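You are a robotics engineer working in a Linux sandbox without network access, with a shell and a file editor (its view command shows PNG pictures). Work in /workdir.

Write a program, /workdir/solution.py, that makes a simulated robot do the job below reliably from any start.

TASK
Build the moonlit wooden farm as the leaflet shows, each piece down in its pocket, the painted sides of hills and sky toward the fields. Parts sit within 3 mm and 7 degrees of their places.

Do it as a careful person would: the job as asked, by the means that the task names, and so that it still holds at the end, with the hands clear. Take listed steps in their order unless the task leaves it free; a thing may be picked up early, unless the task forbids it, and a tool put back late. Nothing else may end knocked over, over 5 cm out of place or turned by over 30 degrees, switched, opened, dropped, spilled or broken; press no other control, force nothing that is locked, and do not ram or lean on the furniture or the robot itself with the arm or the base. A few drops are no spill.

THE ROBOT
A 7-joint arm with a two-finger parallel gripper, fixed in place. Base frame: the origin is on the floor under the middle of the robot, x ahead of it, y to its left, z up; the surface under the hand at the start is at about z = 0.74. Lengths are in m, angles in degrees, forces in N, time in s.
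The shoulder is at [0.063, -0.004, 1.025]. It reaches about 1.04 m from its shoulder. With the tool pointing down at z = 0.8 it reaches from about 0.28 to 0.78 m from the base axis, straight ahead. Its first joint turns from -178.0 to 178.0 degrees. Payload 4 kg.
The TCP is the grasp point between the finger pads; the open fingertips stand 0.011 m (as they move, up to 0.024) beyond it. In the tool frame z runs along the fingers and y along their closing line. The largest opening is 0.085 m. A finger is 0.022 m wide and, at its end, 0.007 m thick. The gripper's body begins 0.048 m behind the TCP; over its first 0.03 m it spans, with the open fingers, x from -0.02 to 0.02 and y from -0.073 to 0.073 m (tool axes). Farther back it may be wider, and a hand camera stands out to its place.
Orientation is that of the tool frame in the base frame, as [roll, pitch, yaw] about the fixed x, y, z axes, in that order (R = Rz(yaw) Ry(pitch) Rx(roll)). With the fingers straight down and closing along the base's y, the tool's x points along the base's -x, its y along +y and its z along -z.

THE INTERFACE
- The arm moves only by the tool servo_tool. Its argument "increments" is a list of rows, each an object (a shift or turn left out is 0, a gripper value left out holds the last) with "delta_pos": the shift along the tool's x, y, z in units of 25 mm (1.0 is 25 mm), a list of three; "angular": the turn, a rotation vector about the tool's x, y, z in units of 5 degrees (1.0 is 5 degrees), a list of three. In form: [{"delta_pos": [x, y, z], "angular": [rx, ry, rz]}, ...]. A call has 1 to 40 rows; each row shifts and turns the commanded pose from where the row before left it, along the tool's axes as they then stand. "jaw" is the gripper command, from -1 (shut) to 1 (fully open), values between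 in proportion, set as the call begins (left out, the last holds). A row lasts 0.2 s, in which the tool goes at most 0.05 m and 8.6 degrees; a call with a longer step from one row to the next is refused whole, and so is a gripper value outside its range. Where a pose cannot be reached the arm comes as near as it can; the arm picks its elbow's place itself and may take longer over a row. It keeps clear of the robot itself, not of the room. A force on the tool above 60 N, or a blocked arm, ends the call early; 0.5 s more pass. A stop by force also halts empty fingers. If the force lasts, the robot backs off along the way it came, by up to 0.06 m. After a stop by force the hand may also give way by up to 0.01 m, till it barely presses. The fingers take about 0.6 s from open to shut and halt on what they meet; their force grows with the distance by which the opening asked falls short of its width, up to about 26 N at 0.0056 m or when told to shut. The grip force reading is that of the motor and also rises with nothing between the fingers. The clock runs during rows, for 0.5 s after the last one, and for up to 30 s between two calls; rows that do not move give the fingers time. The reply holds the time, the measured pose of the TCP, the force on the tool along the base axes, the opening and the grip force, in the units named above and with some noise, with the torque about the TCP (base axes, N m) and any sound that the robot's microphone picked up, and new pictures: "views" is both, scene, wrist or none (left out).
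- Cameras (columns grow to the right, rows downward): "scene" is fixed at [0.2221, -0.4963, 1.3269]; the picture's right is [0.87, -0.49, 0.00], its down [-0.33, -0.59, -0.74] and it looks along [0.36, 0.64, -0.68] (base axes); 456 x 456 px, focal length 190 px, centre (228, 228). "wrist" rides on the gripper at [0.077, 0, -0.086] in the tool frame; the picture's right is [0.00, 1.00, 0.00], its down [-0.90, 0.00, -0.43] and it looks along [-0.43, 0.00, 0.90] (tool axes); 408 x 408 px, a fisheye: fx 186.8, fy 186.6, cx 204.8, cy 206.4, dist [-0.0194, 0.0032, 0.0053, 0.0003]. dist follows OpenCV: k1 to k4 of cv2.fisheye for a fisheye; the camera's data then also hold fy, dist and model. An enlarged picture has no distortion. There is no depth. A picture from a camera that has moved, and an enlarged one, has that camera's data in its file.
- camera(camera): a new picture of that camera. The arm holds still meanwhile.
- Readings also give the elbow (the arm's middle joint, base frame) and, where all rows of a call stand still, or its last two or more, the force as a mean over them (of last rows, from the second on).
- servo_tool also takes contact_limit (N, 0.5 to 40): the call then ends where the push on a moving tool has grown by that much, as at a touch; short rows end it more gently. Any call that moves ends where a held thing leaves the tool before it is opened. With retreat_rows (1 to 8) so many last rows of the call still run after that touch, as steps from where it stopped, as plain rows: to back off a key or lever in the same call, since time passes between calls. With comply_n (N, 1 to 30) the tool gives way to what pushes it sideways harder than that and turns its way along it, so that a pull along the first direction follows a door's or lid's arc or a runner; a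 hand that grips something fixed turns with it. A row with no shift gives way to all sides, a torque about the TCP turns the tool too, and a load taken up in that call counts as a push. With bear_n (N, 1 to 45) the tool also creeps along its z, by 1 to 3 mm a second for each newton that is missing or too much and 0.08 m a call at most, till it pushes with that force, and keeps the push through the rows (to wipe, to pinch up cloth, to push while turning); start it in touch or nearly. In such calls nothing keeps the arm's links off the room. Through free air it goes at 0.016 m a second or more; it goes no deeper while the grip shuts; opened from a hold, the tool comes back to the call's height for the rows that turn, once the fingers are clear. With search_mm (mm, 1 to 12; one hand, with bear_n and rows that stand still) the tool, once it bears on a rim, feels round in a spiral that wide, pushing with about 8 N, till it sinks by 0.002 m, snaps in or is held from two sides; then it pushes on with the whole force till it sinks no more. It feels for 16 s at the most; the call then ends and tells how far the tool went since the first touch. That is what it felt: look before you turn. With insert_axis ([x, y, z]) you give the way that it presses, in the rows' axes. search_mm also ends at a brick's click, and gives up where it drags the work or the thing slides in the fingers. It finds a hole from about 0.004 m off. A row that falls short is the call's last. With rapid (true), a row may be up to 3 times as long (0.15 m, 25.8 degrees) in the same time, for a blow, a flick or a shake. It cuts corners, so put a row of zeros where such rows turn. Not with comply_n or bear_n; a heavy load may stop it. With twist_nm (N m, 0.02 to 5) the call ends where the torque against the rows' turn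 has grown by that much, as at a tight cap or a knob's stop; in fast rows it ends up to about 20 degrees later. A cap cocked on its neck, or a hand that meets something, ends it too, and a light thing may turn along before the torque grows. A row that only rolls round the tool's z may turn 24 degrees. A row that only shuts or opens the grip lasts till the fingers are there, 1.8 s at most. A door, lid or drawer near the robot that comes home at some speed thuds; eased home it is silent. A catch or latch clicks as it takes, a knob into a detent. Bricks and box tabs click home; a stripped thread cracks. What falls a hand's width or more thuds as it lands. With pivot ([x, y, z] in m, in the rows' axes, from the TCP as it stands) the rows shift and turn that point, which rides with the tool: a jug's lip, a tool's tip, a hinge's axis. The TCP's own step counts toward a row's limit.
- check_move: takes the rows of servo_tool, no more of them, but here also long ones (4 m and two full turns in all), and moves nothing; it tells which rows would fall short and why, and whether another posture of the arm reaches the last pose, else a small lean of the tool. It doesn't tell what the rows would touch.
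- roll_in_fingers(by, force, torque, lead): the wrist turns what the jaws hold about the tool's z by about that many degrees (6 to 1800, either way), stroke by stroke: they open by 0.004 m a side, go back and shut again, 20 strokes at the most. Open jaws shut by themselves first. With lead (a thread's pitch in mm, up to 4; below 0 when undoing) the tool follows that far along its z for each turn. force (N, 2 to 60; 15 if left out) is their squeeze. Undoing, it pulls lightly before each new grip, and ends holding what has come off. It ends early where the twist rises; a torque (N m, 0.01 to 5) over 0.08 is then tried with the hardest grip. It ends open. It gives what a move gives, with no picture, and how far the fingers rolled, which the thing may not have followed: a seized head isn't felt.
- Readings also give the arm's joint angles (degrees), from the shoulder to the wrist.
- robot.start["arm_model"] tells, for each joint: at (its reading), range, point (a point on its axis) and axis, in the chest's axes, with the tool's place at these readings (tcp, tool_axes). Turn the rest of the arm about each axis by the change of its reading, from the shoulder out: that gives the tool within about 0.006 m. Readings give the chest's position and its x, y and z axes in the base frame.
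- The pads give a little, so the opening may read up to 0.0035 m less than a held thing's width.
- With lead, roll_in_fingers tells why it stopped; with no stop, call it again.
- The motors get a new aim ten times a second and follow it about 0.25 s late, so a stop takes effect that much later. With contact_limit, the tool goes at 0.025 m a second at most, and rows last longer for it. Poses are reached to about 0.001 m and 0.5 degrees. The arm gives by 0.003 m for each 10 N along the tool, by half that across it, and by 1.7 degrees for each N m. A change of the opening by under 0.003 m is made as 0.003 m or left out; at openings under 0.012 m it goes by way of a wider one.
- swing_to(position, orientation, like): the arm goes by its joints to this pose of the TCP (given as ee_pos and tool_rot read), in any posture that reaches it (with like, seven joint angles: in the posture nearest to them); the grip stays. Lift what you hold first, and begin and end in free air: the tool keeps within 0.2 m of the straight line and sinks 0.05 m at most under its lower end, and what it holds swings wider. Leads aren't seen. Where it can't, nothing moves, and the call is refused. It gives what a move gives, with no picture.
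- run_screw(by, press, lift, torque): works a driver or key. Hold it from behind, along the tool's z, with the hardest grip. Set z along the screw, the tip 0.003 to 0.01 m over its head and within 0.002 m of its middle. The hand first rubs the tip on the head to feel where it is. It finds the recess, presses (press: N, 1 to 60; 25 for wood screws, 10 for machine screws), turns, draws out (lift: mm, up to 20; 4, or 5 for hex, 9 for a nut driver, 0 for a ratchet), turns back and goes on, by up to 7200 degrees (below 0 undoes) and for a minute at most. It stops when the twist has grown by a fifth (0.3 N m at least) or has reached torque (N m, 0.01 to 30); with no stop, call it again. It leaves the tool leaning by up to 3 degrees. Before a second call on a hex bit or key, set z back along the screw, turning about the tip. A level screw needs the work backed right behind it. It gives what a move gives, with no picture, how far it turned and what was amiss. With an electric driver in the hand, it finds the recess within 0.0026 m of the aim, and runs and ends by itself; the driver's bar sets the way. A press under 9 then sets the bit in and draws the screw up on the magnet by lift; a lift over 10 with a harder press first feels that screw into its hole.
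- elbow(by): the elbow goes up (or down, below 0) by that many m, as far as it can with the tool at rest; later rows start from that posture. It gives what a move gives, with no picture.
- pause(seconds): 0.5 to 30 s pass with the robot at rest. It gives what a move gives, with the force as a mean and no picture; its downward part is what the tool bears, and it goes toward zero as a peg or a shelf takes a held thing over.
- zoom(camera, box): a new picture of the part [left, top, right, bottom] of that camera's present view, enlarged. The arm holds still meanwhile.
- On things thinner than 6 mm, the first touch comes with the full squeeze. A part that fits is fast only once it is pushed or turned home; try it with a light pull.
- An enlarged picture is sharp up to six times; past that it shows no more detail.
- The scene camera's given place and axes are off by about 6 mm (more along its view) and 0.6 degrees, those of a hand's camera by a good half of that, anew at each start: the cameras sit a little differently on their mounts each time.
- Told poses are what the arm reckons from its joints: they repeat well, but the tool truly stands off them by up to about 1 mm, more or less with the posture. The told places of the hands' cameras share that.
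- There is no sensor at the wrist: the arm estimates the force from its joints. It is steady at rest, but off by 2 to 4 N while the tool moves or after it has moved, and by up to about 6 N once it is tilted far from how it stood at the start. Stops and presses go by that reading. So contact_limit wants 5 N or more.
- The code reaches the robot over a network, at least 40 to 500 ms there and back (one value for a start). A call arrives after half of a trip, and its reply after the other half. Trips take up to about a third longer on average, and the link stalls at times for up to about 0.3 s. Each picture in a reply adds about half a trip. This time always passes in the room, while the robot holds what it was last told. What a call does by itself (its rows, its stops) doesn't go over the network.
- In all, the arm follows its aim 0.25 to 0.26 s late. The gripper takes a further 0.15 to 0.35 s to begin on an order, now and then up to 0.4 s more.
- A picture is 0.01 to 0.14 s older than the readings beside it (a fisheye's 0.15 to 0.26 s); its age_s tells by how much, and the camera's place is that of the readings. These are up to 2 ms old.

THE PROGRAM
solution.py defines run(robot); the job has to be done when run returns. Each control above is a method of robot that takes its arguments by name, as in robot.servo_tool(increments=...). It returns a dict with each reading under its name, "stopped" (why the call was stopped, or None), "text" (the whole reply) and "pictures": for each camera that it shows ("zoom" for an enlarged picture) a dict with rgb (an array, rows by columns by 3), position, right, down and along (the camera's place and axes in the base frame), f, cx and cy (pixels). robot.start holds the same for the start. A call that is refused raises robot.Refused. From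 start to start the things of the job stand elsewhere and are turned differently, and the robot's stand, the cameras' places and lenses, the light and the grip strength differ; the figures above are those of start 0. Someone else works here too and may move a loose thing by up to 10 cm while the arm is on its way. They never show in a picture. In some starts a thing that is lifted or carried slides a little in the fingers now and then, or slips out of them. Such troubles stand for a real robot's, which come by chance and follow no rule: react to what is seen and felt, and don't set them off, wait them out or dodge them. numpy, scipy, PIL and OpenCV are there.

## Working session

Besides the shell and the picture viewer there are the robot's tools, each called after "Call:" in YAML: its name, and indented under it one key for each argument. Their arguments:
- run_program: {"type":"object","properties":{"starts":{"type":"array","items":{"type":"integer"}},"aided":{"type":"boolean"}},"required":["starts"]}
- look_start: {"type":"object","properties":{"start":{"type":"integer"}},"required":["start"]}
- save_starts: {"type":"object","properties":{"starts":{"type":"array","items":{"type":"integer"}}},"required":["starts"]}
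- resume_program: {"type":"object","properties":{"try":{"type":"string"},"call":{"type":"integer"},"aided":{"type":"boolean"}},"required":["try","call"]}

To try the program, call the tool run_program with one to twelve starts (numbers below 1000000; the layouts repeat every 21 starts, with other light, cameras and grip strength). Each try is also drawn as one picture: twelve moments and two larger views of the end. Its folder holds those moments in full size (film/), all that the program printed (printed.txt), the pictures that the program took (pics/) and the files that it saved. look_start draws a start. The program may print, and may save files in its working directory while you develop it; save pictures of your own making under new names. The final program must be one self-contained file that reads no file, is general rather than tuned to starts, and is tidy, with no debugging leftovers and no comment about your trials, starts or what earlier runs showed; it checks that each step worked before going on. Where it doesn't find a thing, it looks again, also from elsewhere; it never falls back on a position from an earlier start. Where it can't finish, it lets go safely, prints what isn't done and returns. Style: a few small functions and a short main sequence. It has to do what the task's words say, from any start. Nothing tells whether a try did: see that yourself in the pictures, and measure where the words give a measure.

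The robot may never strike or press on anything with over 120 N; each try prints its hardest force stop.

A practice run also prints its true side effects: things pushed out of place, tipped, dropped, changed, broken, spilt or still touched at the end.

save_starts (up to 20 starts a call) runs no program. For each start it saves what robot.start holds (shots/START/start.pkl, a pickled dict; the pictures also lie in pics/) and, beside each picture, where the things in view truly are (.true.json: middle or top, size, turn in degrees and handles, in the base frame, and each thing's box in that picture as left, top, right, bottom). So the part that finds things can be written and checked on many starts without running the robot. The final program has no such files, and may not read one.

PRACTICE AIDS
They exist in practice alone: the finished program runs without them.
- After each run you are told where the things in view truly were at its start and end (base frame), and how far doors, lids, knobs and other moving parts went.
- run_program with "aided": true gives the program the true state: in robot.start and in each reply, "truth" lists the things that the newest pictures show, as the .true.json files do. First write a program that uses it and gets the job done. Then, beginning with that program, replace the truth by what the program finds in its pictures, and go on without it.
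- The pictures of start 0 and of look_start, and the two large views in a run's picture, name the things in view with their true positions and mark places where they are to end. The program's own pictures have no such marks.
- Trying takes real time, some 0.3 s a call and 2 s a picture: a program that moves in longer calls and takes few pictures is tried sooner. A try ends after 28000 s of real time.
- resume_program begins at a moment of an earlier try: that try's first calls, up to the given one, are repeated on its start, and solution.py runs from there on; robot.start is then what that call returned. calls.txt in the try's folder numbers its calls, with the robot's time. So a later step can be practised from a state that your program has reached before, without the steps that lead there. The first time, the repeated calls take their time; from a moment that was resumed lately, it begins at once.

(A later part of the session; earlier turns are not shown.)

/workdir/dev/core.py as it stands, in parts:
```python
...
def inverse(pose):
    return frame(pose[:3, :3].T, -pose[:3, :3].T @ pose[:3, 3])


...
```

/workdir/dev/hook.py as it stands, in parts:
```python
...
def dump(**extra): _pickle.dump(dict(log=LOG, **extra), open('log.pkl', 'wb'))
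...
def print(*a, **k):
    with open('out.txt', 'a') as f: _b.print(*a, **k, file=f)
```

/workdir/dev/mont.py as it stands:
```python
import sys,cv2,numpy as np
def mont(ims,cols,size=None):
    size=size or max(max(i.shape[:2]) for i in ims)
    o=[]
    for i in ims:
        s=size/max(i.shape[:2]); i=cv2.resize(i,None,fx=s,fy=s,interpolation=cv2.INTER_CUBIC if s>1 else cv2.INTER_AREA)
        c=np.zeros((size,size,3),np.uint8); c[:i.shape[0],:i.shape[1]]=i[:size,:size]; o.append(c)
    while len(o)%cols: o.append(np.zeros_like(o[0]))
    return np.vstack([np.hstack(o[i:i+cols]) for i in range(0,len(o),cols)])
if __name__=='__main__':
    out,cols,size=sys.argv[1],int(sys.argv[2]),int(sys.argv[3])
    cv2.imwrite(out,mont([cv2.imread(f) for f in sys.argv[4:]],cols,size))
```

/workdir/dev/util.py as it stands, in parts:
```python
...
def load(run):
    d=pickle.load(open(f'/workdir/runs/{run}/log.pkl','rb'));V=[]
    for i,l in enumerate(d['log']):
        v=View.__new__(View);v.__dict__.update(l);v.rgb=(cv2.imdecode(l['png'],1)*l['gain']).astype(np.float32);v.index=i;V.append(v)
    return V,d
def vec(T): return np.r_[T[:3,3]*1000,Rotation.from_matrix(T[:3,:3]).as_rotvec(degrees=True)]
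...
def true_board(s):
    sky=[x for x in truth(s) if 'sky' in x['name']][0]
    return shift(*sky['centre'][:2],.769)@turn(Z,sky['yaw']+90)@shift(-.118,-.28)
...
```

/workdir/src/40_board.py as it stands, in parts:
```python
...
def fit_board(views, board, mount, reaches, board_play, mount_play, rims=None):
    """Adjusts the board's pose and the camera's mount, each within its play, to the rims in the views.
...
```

View /workdir/pics/m1.png

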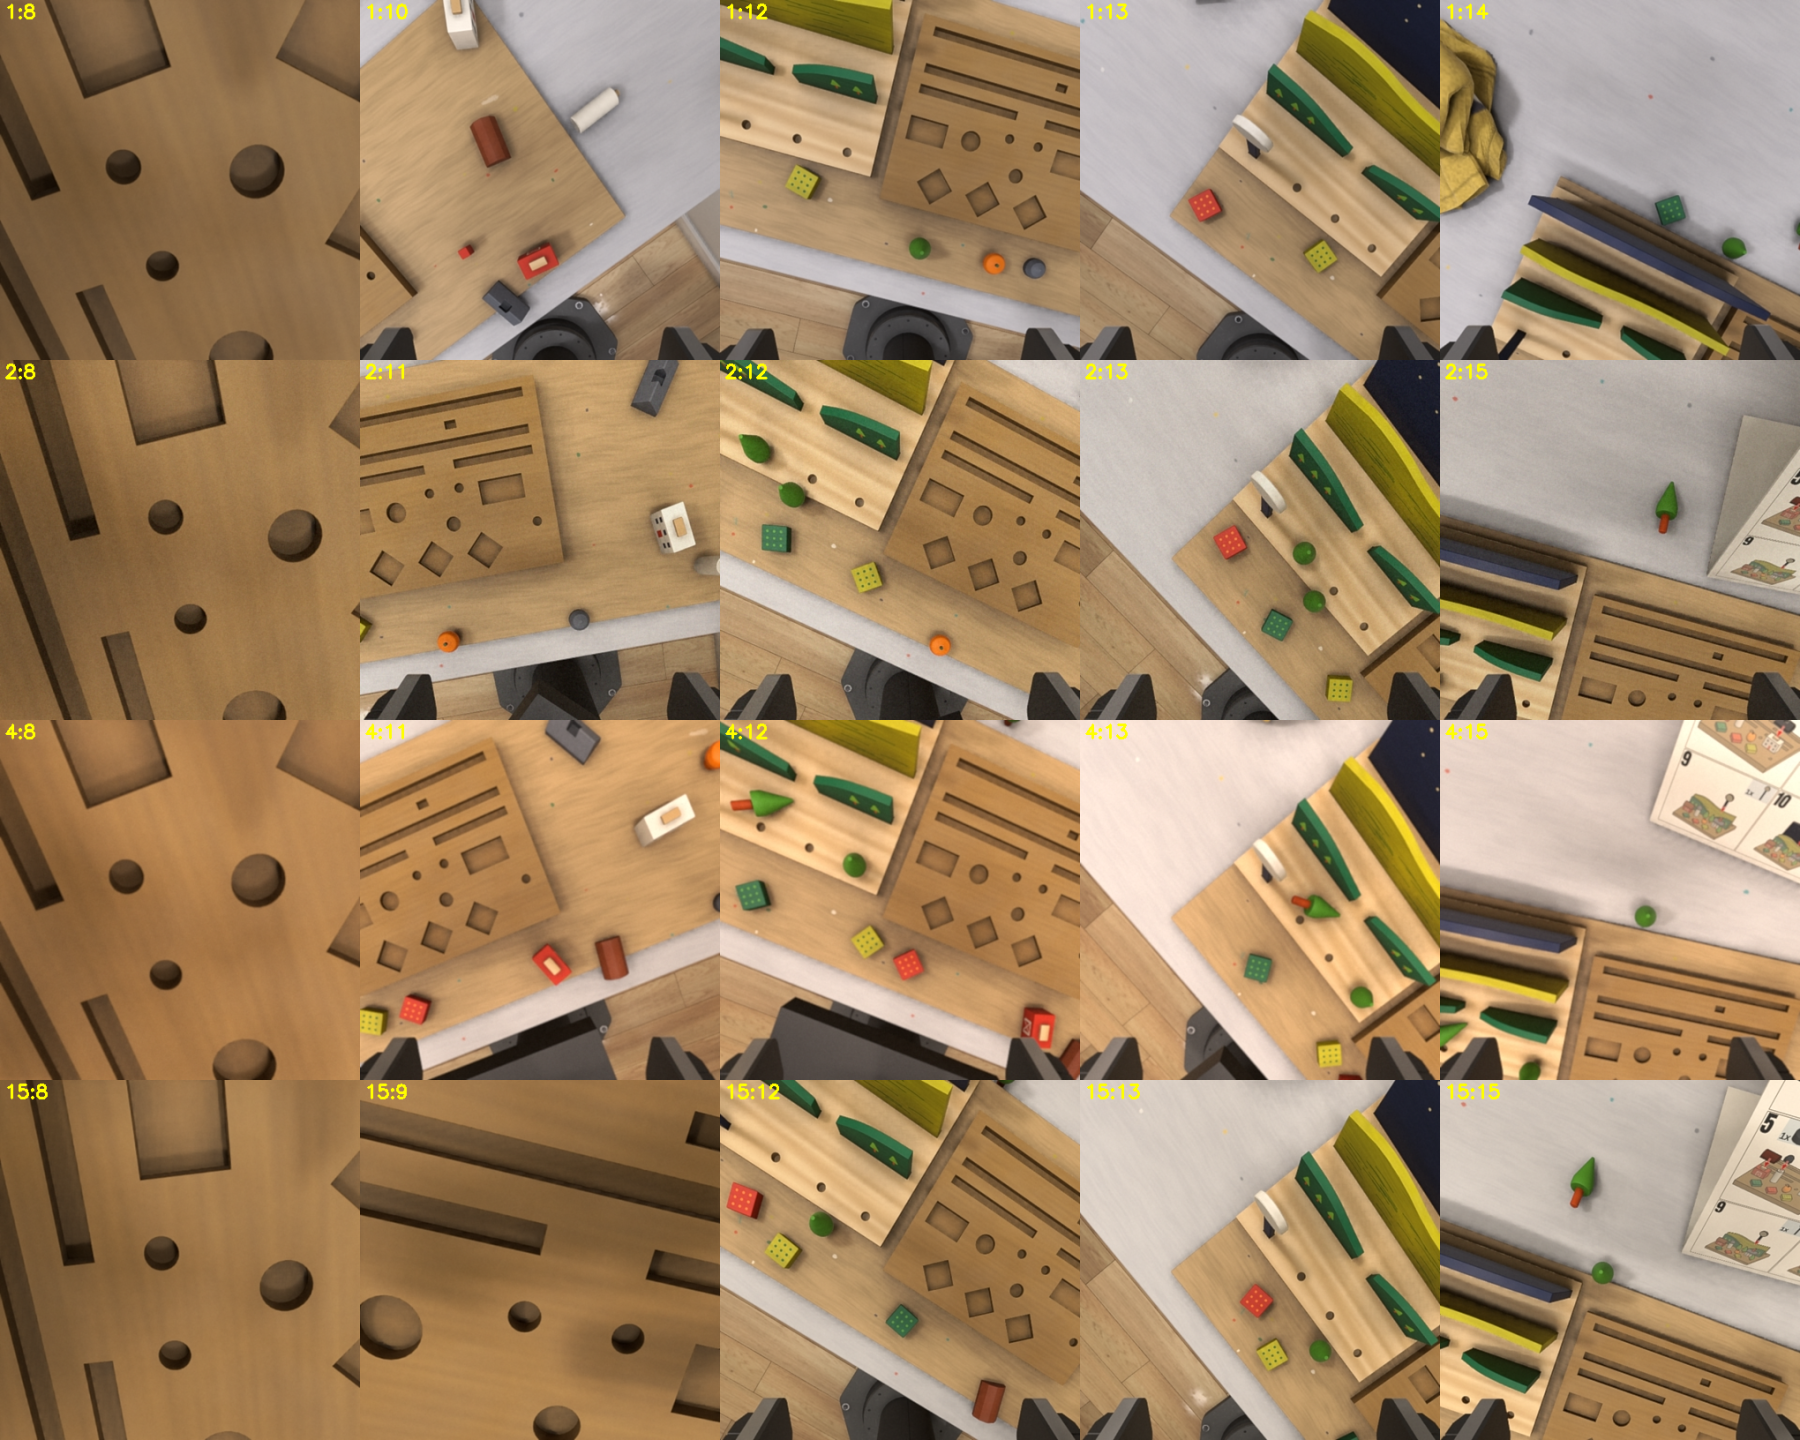

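```bash
cd /workdir && ls . src dev runs && for f in src/*.py; do echo "#### $f"; cat $f; done
```

```text
.:
dev
pics
runs
shots
solution.py
src
start0
tab.py

dev:
base.py
build.py
core.py
exp1.py
fitboard.py
gather.py
hook.py
meas.py
mont.py
t2.py
t3.py
t_board.py
util.py

runs:
002_start1
004_start0
005_start0
006_start0
007_start0
008_start0
009_start0
009_start1
009_start2
009_start4
009_start7
009_start8
010_start0
011_start0
012_start0
013_start0
013_start1
013_start10
013_start13
013_start14
013_start15
013_start2
013_start4
013_start7
013_start8

src:
10_geometry.py
20_kit.py
30_view.py
40_board.py
50_arm.py
#### src/10_geometry.py
"""Builds the moonlit wooden farm in the order of its leaflet, guided by the hand camera."""
import itertools

import cv2
import numpy as np
from scipy.optimize import least_squares
from scipy.spatial import ConvexHull
from scipy.spatial.transform import Rotation

MM = 0.001
X, Y, Z = np.eye(3)


class Failed(Exception):
    """A step did not work."""


# ---------------------------------------------------------------- poses

def frame(rotation=np.eye(3), position=(0, 0, 0)):
    pose = np.eye(4)
    pose[:3, :3], pose[:3, 3] = rotation, position
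    return pose


def shift(x=0.0, y=0.0, z=0.0):
    return frame(position=(x, y, z))


def turn(axis, degrees):
    return frame(cv2.Rodrigues(np.radians(degrees) * np.asarray(axis, float))[0])


def nudge(step):
    """The pose for a shift (mm) and a rotation vector (degrees)."""
    return shift(*np.asarray(step[:3]) * MM) @ turn(step[3:6], 1.0)


def inverse(pose):
    return frame(pose[:3, :3].T, -pose[:3, :3].T @ pose[:3, 3])


def apply(pose, points):
    return np.asarray(points) @ pose[:3, :3].T + pose[:3, 3]


def unit(vectors):
    return vectors / np.maximum(np.linalg.norm(vectors, axis=-1, keepdims=True), 1e-12)


def angle(a, b):
    return np.degrees(np.arccos(np.clip(unit(a) @ unit(b), -1, 1)))


def apart(a, b):
    """The distance (m) and the angle (degrees) between two poses."""
    cosine = (np.trace(a[:3, :3].T @ b[:3, :3]) - 1) / 2
    return np.linalg.norm(a[:3, 3] - b[:3, 3]), np.degrees(np.arccos(np.clip(cosine, -1, 1)))


#### src/20_kit.py
# ---------------------------------------------------------------- the kit (sizes in mm)

TABLE_Z = 0.74
MAT_TOP, BOARD_TOP = 9 * MM, 29 * MM

# In the board's frame x runs from the fields to the sky and y to the left.
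# A pocket is (x, y, diameter) or (x, y, depth, width, turn).
POCKETS = {
    "green tile": (-70, 75, 31, 31, 45), "red tile": (-70, 15, 31, 31, 45), "olive tile": (-70, -45, 31, 31, 45),
    "farmhouse": (-6, -78, 27, 51, 0), "barn": (-13, 100, 27, 45, 0),
    "pumpkin": (-34, -15, 17), "silo": (-10, 48, 23),
    "left tree": (4, 5, 11), "middle tree": (4, -30, 11), "right tree": (-48, -112, 11),
    "wide hill": (30, 62.5, 10, 116, 0), "narrow hill": (30, -75, 10, 91, 0),
    "olive hill": (52, 0, 10, 241, 0), "moon": (71, -35, 9, 13, 0), "sky": (90, 0, 10, 241, 0),
}


def ring(radius, height, count=24):
    angles = np.linspace(0, 2 * np.pi, count, endpoint=False)
    return np.c_[radius * np.cos(angles), radius * np.sin(angles), np.full(count, height)]


#### src/30_view.py
# ---------------------------------------------------------------- pictures

class View:
    """A picture with its camera; mount corrects the camera's told pose."""

    def __init__(self, picture, mount=np.eye(4), gain=1.0):
        axes = Rotation.from_matrix(np.array([picture[k] for k in ("right", "down", "along")]).T)
        self.told = frame(axes.as_matrix(), picture["position"])
        self.pose = self.told @ mount
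        self.focal = np.array([picture["f"], picture.get("fy", picture["f"])])
        self.centre = np.array([picture["cx"], picture["cy"]]) - 0.5
        self.distortion = picture.get("dist")
        self.rgb = (picture["rgb"] * gain).astype(np.float32)

    def project(self, points, pose=None):
        local = apply(inverse(self.pose if pose is None else pose), points)
        if self.distortion is None:
            return self.centre + self.focal * local[..., :2] / np.maximum(local[..., 2:], 5 * MM)
        theta = np.arctan2(np.linalg.norm(local[..., :2], axis=-1, keepdims=True), local[..., 2:])
        radius = theta * np.polyval([*self.distortion[::-1], 1], theta ** 2)
        return self.centre + self.focal * radius * unit(local[..., :2])

    def on_level(self, pixels, height):
        rays = np.insert((pixels - self.centre) / self.focal, 2, 1.0, axis=-1) @ self.pose[:3, :3].T
        return self.pose[:3, 3] + rays * (height - self.pose[2, 3]) / rays[..., 2:]

    def shows(self, pixels, margin=3):
        return ((pixels > margin) & (pixels < np.array(self.rgb.shape[1::-1]) - 1 - margin)).all(-1)

    def sample(self, pixels):
        return cv2.remap(self.rgb, pixels.astype(np.float32), None, cv2.INTER_CUBIC)


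#### src/40_board.py
# ---------------------------------------------------------------- the board

def pocket_outline(x, y, depth, width=None, yaw=0):
    """The corners of a pocket's rim, anticlockwise, in the board's frame."""
    if width is None:
        corners = ring(depth / 2, 0, 24)
    else:
        corners = np.array([(1, 1, 0), (-1, 1, 0), (-1, -1, 0), (1, -1, 0)]) * (depth / 2, width / 2, 0)
    return apply(shift(x, y) @ turn(Z, yaw), corners) * MM


def rim_points(names):
    """Points on the rims of these pockets, and the rims' directions there."""
    points, directions = [], []
    for name in names:
        corners = pocket_outline(*POCKETS[name])
        for a, b in zip(corners, np.roll(corners, -1, 0)):
            count = int(np.linalg.norm(b - a) / (5 * MM)) + 1
            points += [a + (b - a) * (k + 0.5) / count for k in range(count)]
            directions += [unit(b - a)] * count
    return np.array(points), np.array(directions)


def match_board(view, cell=3 * MM):
    """The best match of the pocket pattern in a picture: its score and the board's pose."""
    span = np.arange(-0.55, 0.55, cell)
    grid = np.stack(np.meshgrid(*(view.pose[:2, 3:] + span), [TABLE_Z + BOARD_TOP], indexing="ij"), -1)[:, :, 0]
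    top_view = cv2.GaussianBlur(view.sample(view.project(grid)), (0, 0), 0.8).clip(1)
    grey = np.log(top_view.mean(-1) + 10)
    wood = (top_view[..., 0] > 1.2 * top_view[..., 2]) & (top_view[..., 0] > 25)
    dark = (cv2.morphologyEx(grey, cv2.MORPH_CLOSE, np.ones((7, 7))) - grey).clip(0, 0.4) * wood
    best = (-1.0, None)
    for yaw in range(0, 360, 4):
        pattern = np.zeros((480, 480), np.float32)
        for pocket in POCKETS.values():
            corners = np.round(apply(turn(Z, yaw), pocket_outline(*pocket))[:, 1::-1] / cell * 4 + 240)
            cv2.fillPoly(pattern, [corners.astype(np.int32)], 1.0 if pocket[2] < 20 else 0.3)
        pattern = cv2.GaussianBlur(pattern, (0, 0), 4)[::4, ::4]
        scores = cv2.matchTemplate(dark, pattern, cv2.TM_CCOEFF_NORMED) * (cv2.blur(dark, (120, 120)) > 0.005)[60:-59, 60:-59]
        row, column = np.unravel_index(scores.argmax(), scores.shape)
        if scores[row, column] > best[0]:
            best = (scores[row, column], shift(*grid[row + 60, column + 60]) @ turn(Z, yaw))
    return best


def find_rims(view, board, points, directions, reach):
    """Where rim points truly show, looking up to reach across the rim: points, pixels, normals."""
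    pixels = view.project(apply(board, points))
    along = view.project(apply(board, points + MM * directions)) - pixels
    normals = unit(along[:, ::-1] * (-1, 1))
    span = max(2.5, reach / MM * np.median(np.linalg.norm(along, axis=1)))
    steps = np.arange(-span - 1, span + 1, 0.125)
    grey = np.log(view.sample(pixels[:, None] + steps[:, None] * normals[:, None]).mean(-1) + 400)
    rise = grey[:, 12:] - grey[:, :-12]
    best = rise.argmax(1)
    good = (rise.max(1) > 0.008) & (best > 0) & (best < rise.shape[1] - 1) & view.shows(pixels, span + 2)
    return points[good], (pixels + steps[best + 6, None] * normals)[good], normals[good]


def fit_board(views, board, mount, reaches, board_play, mount_play, rims=None):
    """Adjusts the board's pose and the camera's mount, each within its play, to the rims in the views.

    Returns both, and the share of the rim points in sight that then fit.
    """
    points, directions = rim_points(POCKETS) if rims is None else rims
    play, step = np.r_[board_play, mount_play], np.zeros(12)

    def misfit(step):
        placed, mounted = board @ nudge((step * play)[:6]), mount @ nudge((step * play)[6:])
        return np.concatenate([((view.project(apply(placed, at), view.told @ mounted) - pixels) * normals).sum(1)
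                               for view, (at, pixels, normals) in zip(views, found)] + [0.3 * step])

    for reach in reaches:
        for view in views:
            view.pose = view.told @ mount @ nudge((step * play)[6:])
        found = [find_rims(view, board @ nudge(step * play), points, directions, reach) for view in views]
        step = least_squares(misfit, step, loss="cauchy", f_scale=reach / MM * 0.4, max_nfev=15).x
    fitting = np.sum(np.abs(misfit(step)[:-12]) < 1.5)
    board, mount = board @ nudge(step * play), mount @ nudge((step * play)[6:])
    in_sight = sum(view.shows(view.project(apply(board, points))).sum() for view in views)
    return board, mount, fitting / max(in_sight, 40)


#### src/50_arm.py
# ---------------------------------------------------------------- the arm

DOWN = turn(X, 180)


class Arm:
    """Moves the tool between poses and knows which poses it can reach."""

    def __init__(self, robot):
        self.robot, self.state = robot, robot.start
        self.aim = self.pose
        model = robot.start["arm_model"]
        chest = frame(np.transpose(robot.start["chest axes"]), robot.start["chest position"])
        self.rest, self.limits = np.radians(model["at"]), np.radians(model["range"]) + (0.07, -0.07)
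        self.hinges, self.axes = apply(chest, model["point"]), unit(np.array(model["axis"]) @ chest[:3, :3].T)
        self.tool = chest @ frame(np.transpose(model["tool_axes"]), model["tcp"])

    @property
    def pose(self):
        return frame(Rotation.from_euler("xyz", self.state["tool_rot"], degrees=True).as_matrix(), self.state["ee_pos"])

    def forward(self, joints):
        """The tool's pose and the Jacobian at these joint angles."""
        chain, hinges, axes = np.eye(4), [], []
        for hinge, axis, change in zip(self.hinges, self.axes, joints - self.rest):
            hinges.append(apply(chain, hinge))
            axes.append(chain[:3, :3] @ axis)
            rotation = cv2.Rodrigues(axis * change)[0]
            chain = chain @ frame(rotation, hinge - rotation @ hinge)
        pose = chain @ self.tool
        return pose, np.vstack([np.cross(axes, pose[:3, 3] - hinges).T, 0.3 * np.transpose(axes)])

    def coordinates(self, pose):
        """A pose as position, lean from the vertical, and twist from 'camera away from the robot'."""
        lean = unit(np.cross(-Z, pose[:3, 2])) * angle(-Z, pose[:3, 2])
        heading = (turn(Z, -self.bearing(pose[:3, 3])) @ turn(lean, -1) @ pose)[:2, 0]
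        return np.r_[pose[:3, 3], lean, np.degrees(np.arctan2(heading[1], heading[0]))]

    def pose_at(self, where):
        return shift(*where[:3]) @ turn(where[3:6], 1) @ turn(Z, self.bearing(where[:3]) + where[6]) @ DOWN

    def bearing(self, point):
        return np.degrees(np.arctan2(*(point - self.hinges[0])[1::-1]))

    def posture(self, pose):
        """Joint angles (degrees) that reach the pose with the elbow up, or None."""
        joints = np.radians([self.bearing(pose[:3, 3]), 35, 0, 80, 0, 65, self.coordinates(pose)[6]])
        ease = np.array([1, 1, 0.2, 1, 1, 1, 1])
        for _ in range(25):
            reached, jacobian = self.forward(joints)
            error = np.r_[pose[:3, 3] - reached[:3, 3], 0.3 * cv2.Rodrigues(pose[:3, :3] @ reached[:3, :3].T)[0].ravel()]
            if np.linalg.norm(error) < MM:
                inside = (joints > self.limits[:, 0]).all() and (joints < self.limits[:, 1]).all()
                return np.degrees(joints) if inside and joints[3] > np.radians(14) else None
            jacobian = jacobian * ease
            step = jacobian.T @ np.linalg.solve(jacobian @ jacobian.T + 1e-4 * np.eye(6), error) * ease
            joints = joints + step * min(1, 0.5 / np.abs(step).max())
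        return None

    def way(self, start, end, pace=45 * MM, sweep=8.0):
        """The poses, a row apart, on a straight way that eases in and out."""
        a, b = self.coordinates(start), self.coordinates(end)
        for count in itertools.count(max(1, int(apart(start, end)[0] / pace))):
            speeds = np.minimum(np.minimum(np.arange(count), np.arange(count)[::-1]) + 1, 3)
            poses = [self.pose_at(a + (b - a) * share) for share in np.cumsum(speeds) / speeds.sum()]
            if (np.array([apart(p, q) for p, q in zip([start] + poses, poses)]) <= (pace, sweep)).all():
                return poses

    def move(self, *targets, pace=45 * MM, rest=0, **options):
        """Goes through the targets and rests for some rows. Returns why it was stopped, or None."""
        poses = [self.aim]
        for target in targets:
            poses += self.way(poses[-1], target, pace)
        steps = [inverse(p) @ q for p, q in zip(poses, poses[1:])] + [np.eye(4)] * rest
        rows = [{"delta_pos": (step[:3, 3] / 0.025).tolist(),
                 "angular": (Rotation.from_matrix(step[:3, :3]).as_rotvec(degrees=True) / 5).tolist()} for step in steps]
        for first in range(0, len(rows), 40):
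            self.state = self.robot.servo_tool(increments=rows[first:first + 40], **options)
            if self.state["stopped"]:
                break
        distance, degrees = apart(self.pose, poses[-1])
        self.aim = poses[-1] if distance < 2.5 * MM and degrees < 1 and not self.state["stopped"] else self.pose
        return self.state["stopped"]

    def swing(self, target):
        """Goes by the joints, which also brings the elbow back up."""
        joints = self.posture(target)
        if joints is None:
            return
        try:
            self.state = self.robot.swing_to(
                position=target[:3, 3].tolist(), like=joints.tolist(),
                orientation=Rotation.from_matrix(target[:3, :3]).as_euler("xyz", degrees=True).tolist())
        except self.robot.Refused:
            return
        self.aim = self.pose if self.state["stopped"] else target

    def grip(self, gap):
        self.move(rest=1, jaw=float(np.clip(gap / 0.0425 - 1, -1, 1)))
        return self.state["finger_gap"]


class Eye:
    """The hand camera."""

    def __init__(self, arm):
        self.arm, self.lens = arm, View(arm.robot.start["pictures"]["wrist"])
        self.place = inverse(arm.pose) @ self.lens.told
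        self.mount, self.gain = np.eye(4), 1.0

    def wide(self):
        return View(self.arm.robot.camera(camera="wrist")["pictures"]["wrist"], self.mount, self.gain)

    def zoom(self, point, radius):
        """An enlarged picture of what lies within radius of the point."""
        camera = self.arm.pose @ self.place @ self.mount
        middle = self.lens.project(point, camera)
        half = max(30.0, 0.9 * self.lens.focal[0] * np.arctan(radius / np.linalg.norm(point - camera[:3, 3])))
        middle = middle.clip(half, len(self.lens.rgb) - half)
        box = np.r_[middle - half, middle + half].round().astype(int).tolist()
        return View(self.arm.robot.zoom(camera="wrist", box=box)["pictures"]["zoom"], self.mount, self.gain)

    def vantage(self, point, offset, twist=0.0):
        """The tool pose that puts the camera at point + offset, with the point well clear of the fingers."""
        lean = unit(np.cross(Z, offset)) * angle(Z, offset)
        return self.arm.pose_at(np.r_[point + offset, lean, twist]) @ turn(Y, 15) @ shift(*-self.place[:3, 3])
```

```bash
cd /workdir/dev && for f in build.py hook.py gather.py util.py meas.py t3.py; do echo "#### $f"; cat $f; done
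```

```text
#### build.py
import sys,glob
src=''.join(open(f).read() for f in sorted(glob.glob('/workdir/src/*.py')))
open('/workdir/dev/core.py','w').write(src)
extra=''.join(open(f'/workdir/dev/{f}.py').read() for f in sys.argv[1:] if f!='final')
if len(sys.argv)>1: open('/workdir/solution.py','w').write(src.rstrip()+'\n'+('\n\n'+extra if extra else ''))
#### hook.py
import pickle as _pickle, time as _time, os as _os
np.set_printoptions(suppress=True, precision=2, linewidth=200)
LOG = []
def _logged(method):
    def wrapped(self, *a, **k):
        v = method(self, *a, **k)
        LOG.append(dict(told=v.told, pose=v.pose, focal=v.focal, centre=v.centre, distortion=v.distortion, gain=self.gain, tool=self.arm.pose, args=a,
                        gap=self.arm.state['finger_gap'], time=self.arm.state['time'], q=self.arm.state['joint angles'],
                        png=cv2.imencode('.png', (v.rgb / self.gain).round().clip(0, 255).astype(np.uint8))[1]))
        v.index = len(LOG) - 1
        return v
    return wrapped
Eye.zoom, Eye.wide = _logged(Eye.zoom), _logged(Eye.wide)
def dump(**extra): _pickle.dump(dict(log=LOG, **extra), open('log.pkl', 'wb'))
import builtins as _b
def print(*a, **k):
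    with open('out.txt', 'a') as f: _b.print(*a, **k, file=f)
#### gather.py
def run(robot):
    arm = Arm(robot); eye = Eye(arm)
    def go(T, **k):
        c = arm.coordinates(arm.aim); tw = arm.coordinates(T)[6]
        if abs(tw - c[6]) > 40 or abs(arm.state['joint angles'][2]) > 25: c[6] = tw; arm.swing(arm.pose_at(c))
        arm.move(T, rest=3); print(arm.posture(T), arm.state['joint angles'], apart(T, arm.pose))
    up = arm.pose.copy(); up[2, 3] = 1.08; arm.move(up)
    for b in (-20, 30, -60):
        go(eye.vantage(apply(turn(Z, b), (.47, 0, .74)), .45 * Z))
        sc, board = match_board(eye.wide())
        v = eye.zoom(board[:3, 3], .15); sc2, board = match_board(v, .003)
        board, _, sh = fit_board([v], board, eye.mount, [.005, .004, .002], [10, 10, 10, 1, 1, 3], [.01] * 6)
        print('FIND', sc, sc2, sh)
        if sh > .75: break
    views = []; C = board[:3, 3]
    poses = [eye.vantage(C, board[:3, :3] @ o) for o in ((0, .13, .2), (.12, 0, .2), (0, -.13, .2))]
    poses += [arm.pose_at(np.r_[apply(board, o), 0, 0, 0, tw]) for o, tw in (((0, -.13, .2), 0), ((0, .13, .2), 0), ((0, 0, .1), 110), ((0, 0, .1), -110), ((0, 0, .1), 0))]
    for i, T in enumerate(poses):
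        if i == 5: go(arm.pose_at(np.r_[apply(board, (0, 0, .2)), 0, 0, 0, 0]))
        go(T); views.append(eye.zoom(C, .1) if i < 5 else eye.zoom(C + .02 * T[:3, 0], .06))
    for x, y in ((-.1, -.33), (-.1, -.11), (-.1, .11), (-.1, .33), (.15, .33), (.15, .11), (.13, -.11), (.13, -.33)):
        P = apply(board, (x, y, -.02)); go(eye.vantage(P, .42 * Z, 0)); eye.zoom(P, .22)
    P = apply(board, (.3, -.1, .05)); go(eye.vantage(P, board[:3, :3] @ (-.2, 0, .36), 0))
    eye.zoom(P, .22)
    dump(board=board, mount=eye.mount)
#### util.py
import sys,pickle,time,json,glob,types;sys.path.insert(0,'/workdir/dev')
from core import *
from mont import mont
np.set_printoptions(suppress=True,precision=2,linewidth=200)
def load(run):
    d=pickle.load(open(f'/workdir/runs/{run}/log.pkl','rb'));V=[]
    for i,l in enumerate(d['log']):
        v=View.__new__(View);v.__dict__.update(l);v.rgb=(cv2.imdecode(l['png'],1)*l['gain']).astype(np.float32);v.index=i;V.append(v)
    return V,d
def vec(T): return np.r_[T[:3,3]*1000,Rotation.from_matrix(T[:3,:3]).as_rotvec(degrees=True)]
def bgr(v,txt=None):
    im=np.ascontiguousarray(v.rgb.clip(0,255).astype(np.uint8)[:,:,::-1])
    if txt is not None: cv2.putText(im,str(txt),(5,20),0,.7,(0,255,255),2)
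    return im
def truth(s):
    T={}
    for c in('scene','wrist'):
        for x in json.load(open(f'/workdir/shots/{s%21}/pics/000_{c}.true.json'))['things']: T[x['name'],tuple(x['centre'])]=x
    return list(T.values())
def true_board(s):
    sky=[x for x in truth(s) if 'sky' in x['name']][0]
    return shift(*sky['centre'][:2],.769)@turn(Z,sky['yaw']+90)@shift(-.118,-.28)
def fake_arm(s=0): return Arm(types.SimpleNamespace(start=pickle.load(open(f'/workdir/shots/{s}/start.pkl','rb'))))
#### meas.py
import pickle,cv2,sys,numpy as np
from scipy.spatial.transform import Rotation as Rot
sys.path.insert(0,'dev')
from mont import mont
M=np.array([-2.3,-.8,-3.5,0,.05,-.12])
def cam(l):
    m=M*(l['tag']!='hand');p=l['pic'];A=np.array([p['right'],p['down'],p['along']]).T
    return p['position']+A@m[:3]/1000, A@Rot.from_rotvec(np.radians(m[3:6])).as_matrix()
def proj(l,P):
    o,A=cam(l);q=(P-o)@A;p=l['pic']
    return p['f']*q[...,:2]/q[...,2:]+[p['cx']-.5,p['cy']-.5]
def ortho(l,o,ex,ey,xr,yr,s,grid=10,gam=1):
    xs=np.arange(xr[0],xr[1],1/s);ys=np.arange(yr[1],yr[0],-1/s)
    P=np.array(o)+xs[None,:,None]*np.array(ex)/1000+ys[:,None,None]*np.array(ey)/1000
    u=proj(l,P).astype(np.float32);im=cv2.remap(l['pic']['rgb'][:,:,::-1],u[...,0],u[...,1],cv2.INTER_CUBIC)
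    if not grid: return im,xs,ys
    im=(255*(im/255.)**gam).astype(np.uint8);g=im.copy()
    for x in range(-300,300,grid):
        c=int((x-xr[0])*s);cv2.line(g,(c,0),(c,9999),(255,255,0),1)
        if x%(2*grid)==0: cv2.putText(im,str(x),(c+1,12),0,.4,(255,0,255),1);cv2.putText(g,str(x),(c+1,12),0,.4,(255,0,255),1)
        r=int((yr[1]-x)*s);cv2.line(g,(0,r),(9999,r),(255,255,0),1)
        if x%(2*grid)==0: cv2.putText(im,str(x),(1,r-1),0,.4,(255,0,255),1);cv2.putText(g,str(x),(1,r-1),0,.4,(255,0,255),1)
    return cv2.addWeighted(im,.7,g,.3,0)
L8=pickle.load(open('runs/008_start0/log.pkl','rb'));L7=pickle.load(open('runs/007_start0/log.pkl','rb'))
if __name__=='__main__':
    ims=[ortho(L8[i],L8[i]['p'],L8[i]['R'][:,k],-L8[i]['R'][:,2],(-110,110),(-30,190),2.4,10,.55) for i,k in((0,1),(3,1),(5,0))]
    def side(l,P,r,h,s):
        d=cam(l)[0]-P;e=np.cross([0,0,1],d);e/=np.linalg.norm(e);return ortho(l,P,e,[0,0,1],(-r,r),(-8,h),s,5)
    ims+=[side(L8[7],np.array([.363,.414,.749]),40,72,6.6)]
    ims+=[ortho(L8[13],[.5885,.326,.753],[0,1,0],[0,0,1],(-130,130),(-20,150),2,10),ortho(L8[13],[.5335,.326,.753],[0,1,0],[0,0,1],(-130,130),(-20,150),2,10)]
    cv2.imwrite('pics/m1.png',mont(ims,3,528))
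    for name,i,o,w,test in [('sky',13,[.5885,.326,.753],120,lambda h:(h[...,0]>100)&(h[...,0]<135)&(h[...,1]>60)),('olive',13,[.5335,.326,.753],120,lambda h:(h[...,0]>24)&(h[...,0]<50)&(h[...,1]>120)),
        ('wide',9,[.4785,.388,.753],57,lambda h:(h[...,0]>55)&(h[...,0]<95)&(h[...,1]>70)),('wide',13,[.4785,.388,.753],57,lambda h:(h[...,0]>55)&(h[...,0]<95)&(h[...,1]>70)),('narrow',11,[.4785,.256,.753],45,lambda h:(h[...,0]>55)&(h[...,0]<95)&(h[...,1]>70))]:
        o=np.array(o)+[.009,0,0]
        im,xs,ys=ortho(L8[i],o,[0,1,0],[0,0,1],(-w,w+.1),(20,150),4,0);m=test(cv2.cvtColor(im,cv2.COLOR_BGR2HSV))
        print(name,[(int(xs[k]),float(ys[m[:,k].argmax()])) for k in np.linspace(8,len(xs)-9,13).astype(int)])
#### t3.py
from util import *
arm=fake_arm()
for s in (0,2,4,7):
    V,d=load(f'009_start{s}');B0=true_board(s);obs=[]
    for v in V[1:15]:
        B,_,sh=fit_board([v],B0,d['mount'],[.006,.004],[10,10,3,.3,.3,2],[1e-3]*6)
        B,_,sh=fit_board([v],B,d['mount'],[.003,.001,.001],[10,10,10,3,3,3],[1e-3]*6)
        n=v.shows(v.project(apply(B,rim_points(POCKETS)[0]))).mean()
        if sh>.8 and n>.6: obs.append((v,inverse(v.told@d['mount'])@B))
    for jp in (1e-4,.1):
        def res(x,full=False):
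            r=[]
            for v,CB in obs:
                q=np.radians(v.q);E=arm.forward(q+np.radians(x[12:]))[0]@inverse(arm.forward(q)[0])
                r.append(vec(inverse(B0@nudge(x[:6]))@E@v.told@nudge(x[6:12])@CB))
            if full: return np.array(r)
            return np.r_[(np.array(r)/[.15,.15,.3,.15,.15,.05]).ravel(),x[3:5]*100,x[12:]/jp]
        o=least_squares(res,np.zeros(19));print(s,len(obs),o.x[:6],o.x[6:12],o.x[12:],round(o.cost));print('   rms',res(o.x,1).std(0))
        if s==0 and jp<.01: print(res(o.x,1))
```

```bash
cd /workdir/dev && cat > t4.py <<'EOF'
from util import *
out={}
for s in (0,1,2,4,7,8,10,13,14,15):
    V,d=load(f'013_start{s}');B=d['board'];M=np.eye(4);t=time.time()
    B,M,sh=fit_board(V[1:7],B,M,[.005,.004,.003],[10,10,2,.1,.1,2],[4,4,4,.5,.5,.5])
    B,M,sh=fit_board(V[1:10],B,M,[.004,.003,.002,.001,.001],[10,10,2,.1,.1,2],[4,4,4,.5,.5,.5])
    print(s,'sh %.2f'%sh,'M',vec(M),'B',vec(inverse(true_board(s))@B),'%.1fs'%(time.time()-t))
    B2,M2,sh=fit_board(V[1:18],B,M,[.002,.001,.001],[10,10,2,.1,.1,2],[4,4,4,.5,.5,.5])
    print('  sh %.2f'%sh,'M',vec(M2),'B',vec(inverse(true_board(s))@B2))
    out[s]=(B2,M2)
pickle.dump(out,open('cal13.pkl','wb'))
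EOF
python3 t4.py; python3 -c "
import json
d=json.load(open('/workdir/shots/0/pics/000_wrist.true.json'));print(json.dumps(d['things'][:3]))"
```

```text
0 sh 0.98 M [-2.17  0.49 -2.97  0.38  0.05 -0.24] B [ 0.67  1.48  0.2   0.16 -0.1   0.07] 0.4s
  sh 0.95 M [-2.36  0.81 -2.98  0.45  0.09 -0.26] B [ 0.71  1.51  0.17  0.07 -0.21  0.12]
1 sh 0.99 M [ 0.13 -1.05  7.38  0.25  0.3  -0.03] B [ 0.76 -0.64 -1.34 -0.07  0.03 -0.02] 0.4s
  sh 0.97 M [ 0.17 -1.04  7.29  0.25  0.29 -0.03] B [ 0.77 -0.64 -1.34 -0.05  0.06 -0.02]
2 sh 0.99 M [-3.99  2.32  2.17  0.19  0.17  0.47] B [ 1.08  1.11 -1.19  0.06 -0.02 -0.01] 0.4s
  sh 0.97 M [-3.98  2.39  2.07  0.21  0.16  0.48] B [ 1.11  1.13 -1.22  0.06  0.03 -0.03]
4 sh 0.95 M [ 1.63  1.68 -2.19  0.25  0.31  0.07] B [-0.12  0.7   0.58 -0.07 -0.1   0.04] 0.5s
  sh 0.93 M [ 1.34  1.8  -2.39  0.29  0.38  0.1 ] B [-0.04  0.68  0.49 -0.1  -0.04  0.02]
7 sh 0.98 M [ 1.56 -0.22 -2.46 -0.23 -0.26 -0.11] B [ 0.75 -0.54 -1.18 -0.03 -0.02  0.  ] 0.4s
  sh 0.96 M [ 1.42 -0.08 -2.56 -0.2  -0.22 -0.1 ] B [ 0.77 -0.56 -1.21 -0.06 -0.04  0.01]
8 sh 0.98 M [ 0.37 -1.37 -3.36  0.1   0.23  0.16] B [ 0.39  0.4  -1.11 -0.04  0.15  0.01] 0.4s
  sh 0.96 M [ 0.33 -1.38 -3.29  0.1   0.24  0.15] B [ 0.38  0.4  -1.12 -0.04  0.09  0.03]
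10 sh 0.98 M [ 1.21  2.27  1.92 -0.29 -0.57 -0.15] B [-0.02 -0.08 -0.37  0.07  0.24  0.04] 0.4s
  sh 0.96 M [ 1.28  2.38  1.87 -0.26 -0.59 -0.13] B [ 0.   -0.07 -0.39  0.07  0.25  0.01]
13 sh 0.99 M [ 1.83 -3.67  1.04 -0.36 -0.22 -0.19] B [ 2.25  0.06 -1.12 -0.05 -0.09  0.02] 0.4s
  sh 0.97 M [ 1.98 -3.69  0.95 -0.38 -0.26 -0.2 ] B [ 2.22  0.06 -1.09 -0.   -0.07  0.01]
14 sh 0.99 M [-4.12 -0.19 -0.57  0.4  -0.02  0.19] B [ 0.67  0.04 -1.37 -0.03 -0.01 -0.04] 0.4s
  sh 0.97 M [-4.07 -0.18 -0.66  0.4  -0.03  0.18] B [ 0.68  0.05 -1.37 -0.01  0.01 -0.03]
15 sh 0.97 M [-1.65  0.51 -0.37  0.23 -0.03  0.01] B [ 0.24 -1.07 -1.61  0.08  0.06 -0.04] 0.4s
  sh 0.96 M [-1.48  0.58 -0.56  0.23 -0.08  0.  ] B [ 0.26 -1.05 -1.56  0.1   0.13 -0.05]
[{"name": "night sky panel", "centre": [0.593, 0.326, 0.823], "size": [0.24, 0.009, 0.139], "yaw": -90.0, "tilt": 0, "foot_top_z": [0.753, 0.892], "box": [178, 255, 277, 290]}, {"name": "olive hill panel", "centre": [0.538, 0.326, 0.801], "size": [0.24, 0.009, 0.096], "yaw": -90.0, "tilt": 0, "foot_top_z": [0.753, 0.849], "box": [178, 236, 271, 261]}, {"name": "wide green hill", "centre": [0.483, 0.388, 0.79], "size": [0.115, 0.009, 0.074], "yaw": -90.0, "tilt": 0, "foot_top_z": [0.753, 0.827], "box": [231, 218, 281, 237]}]
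```

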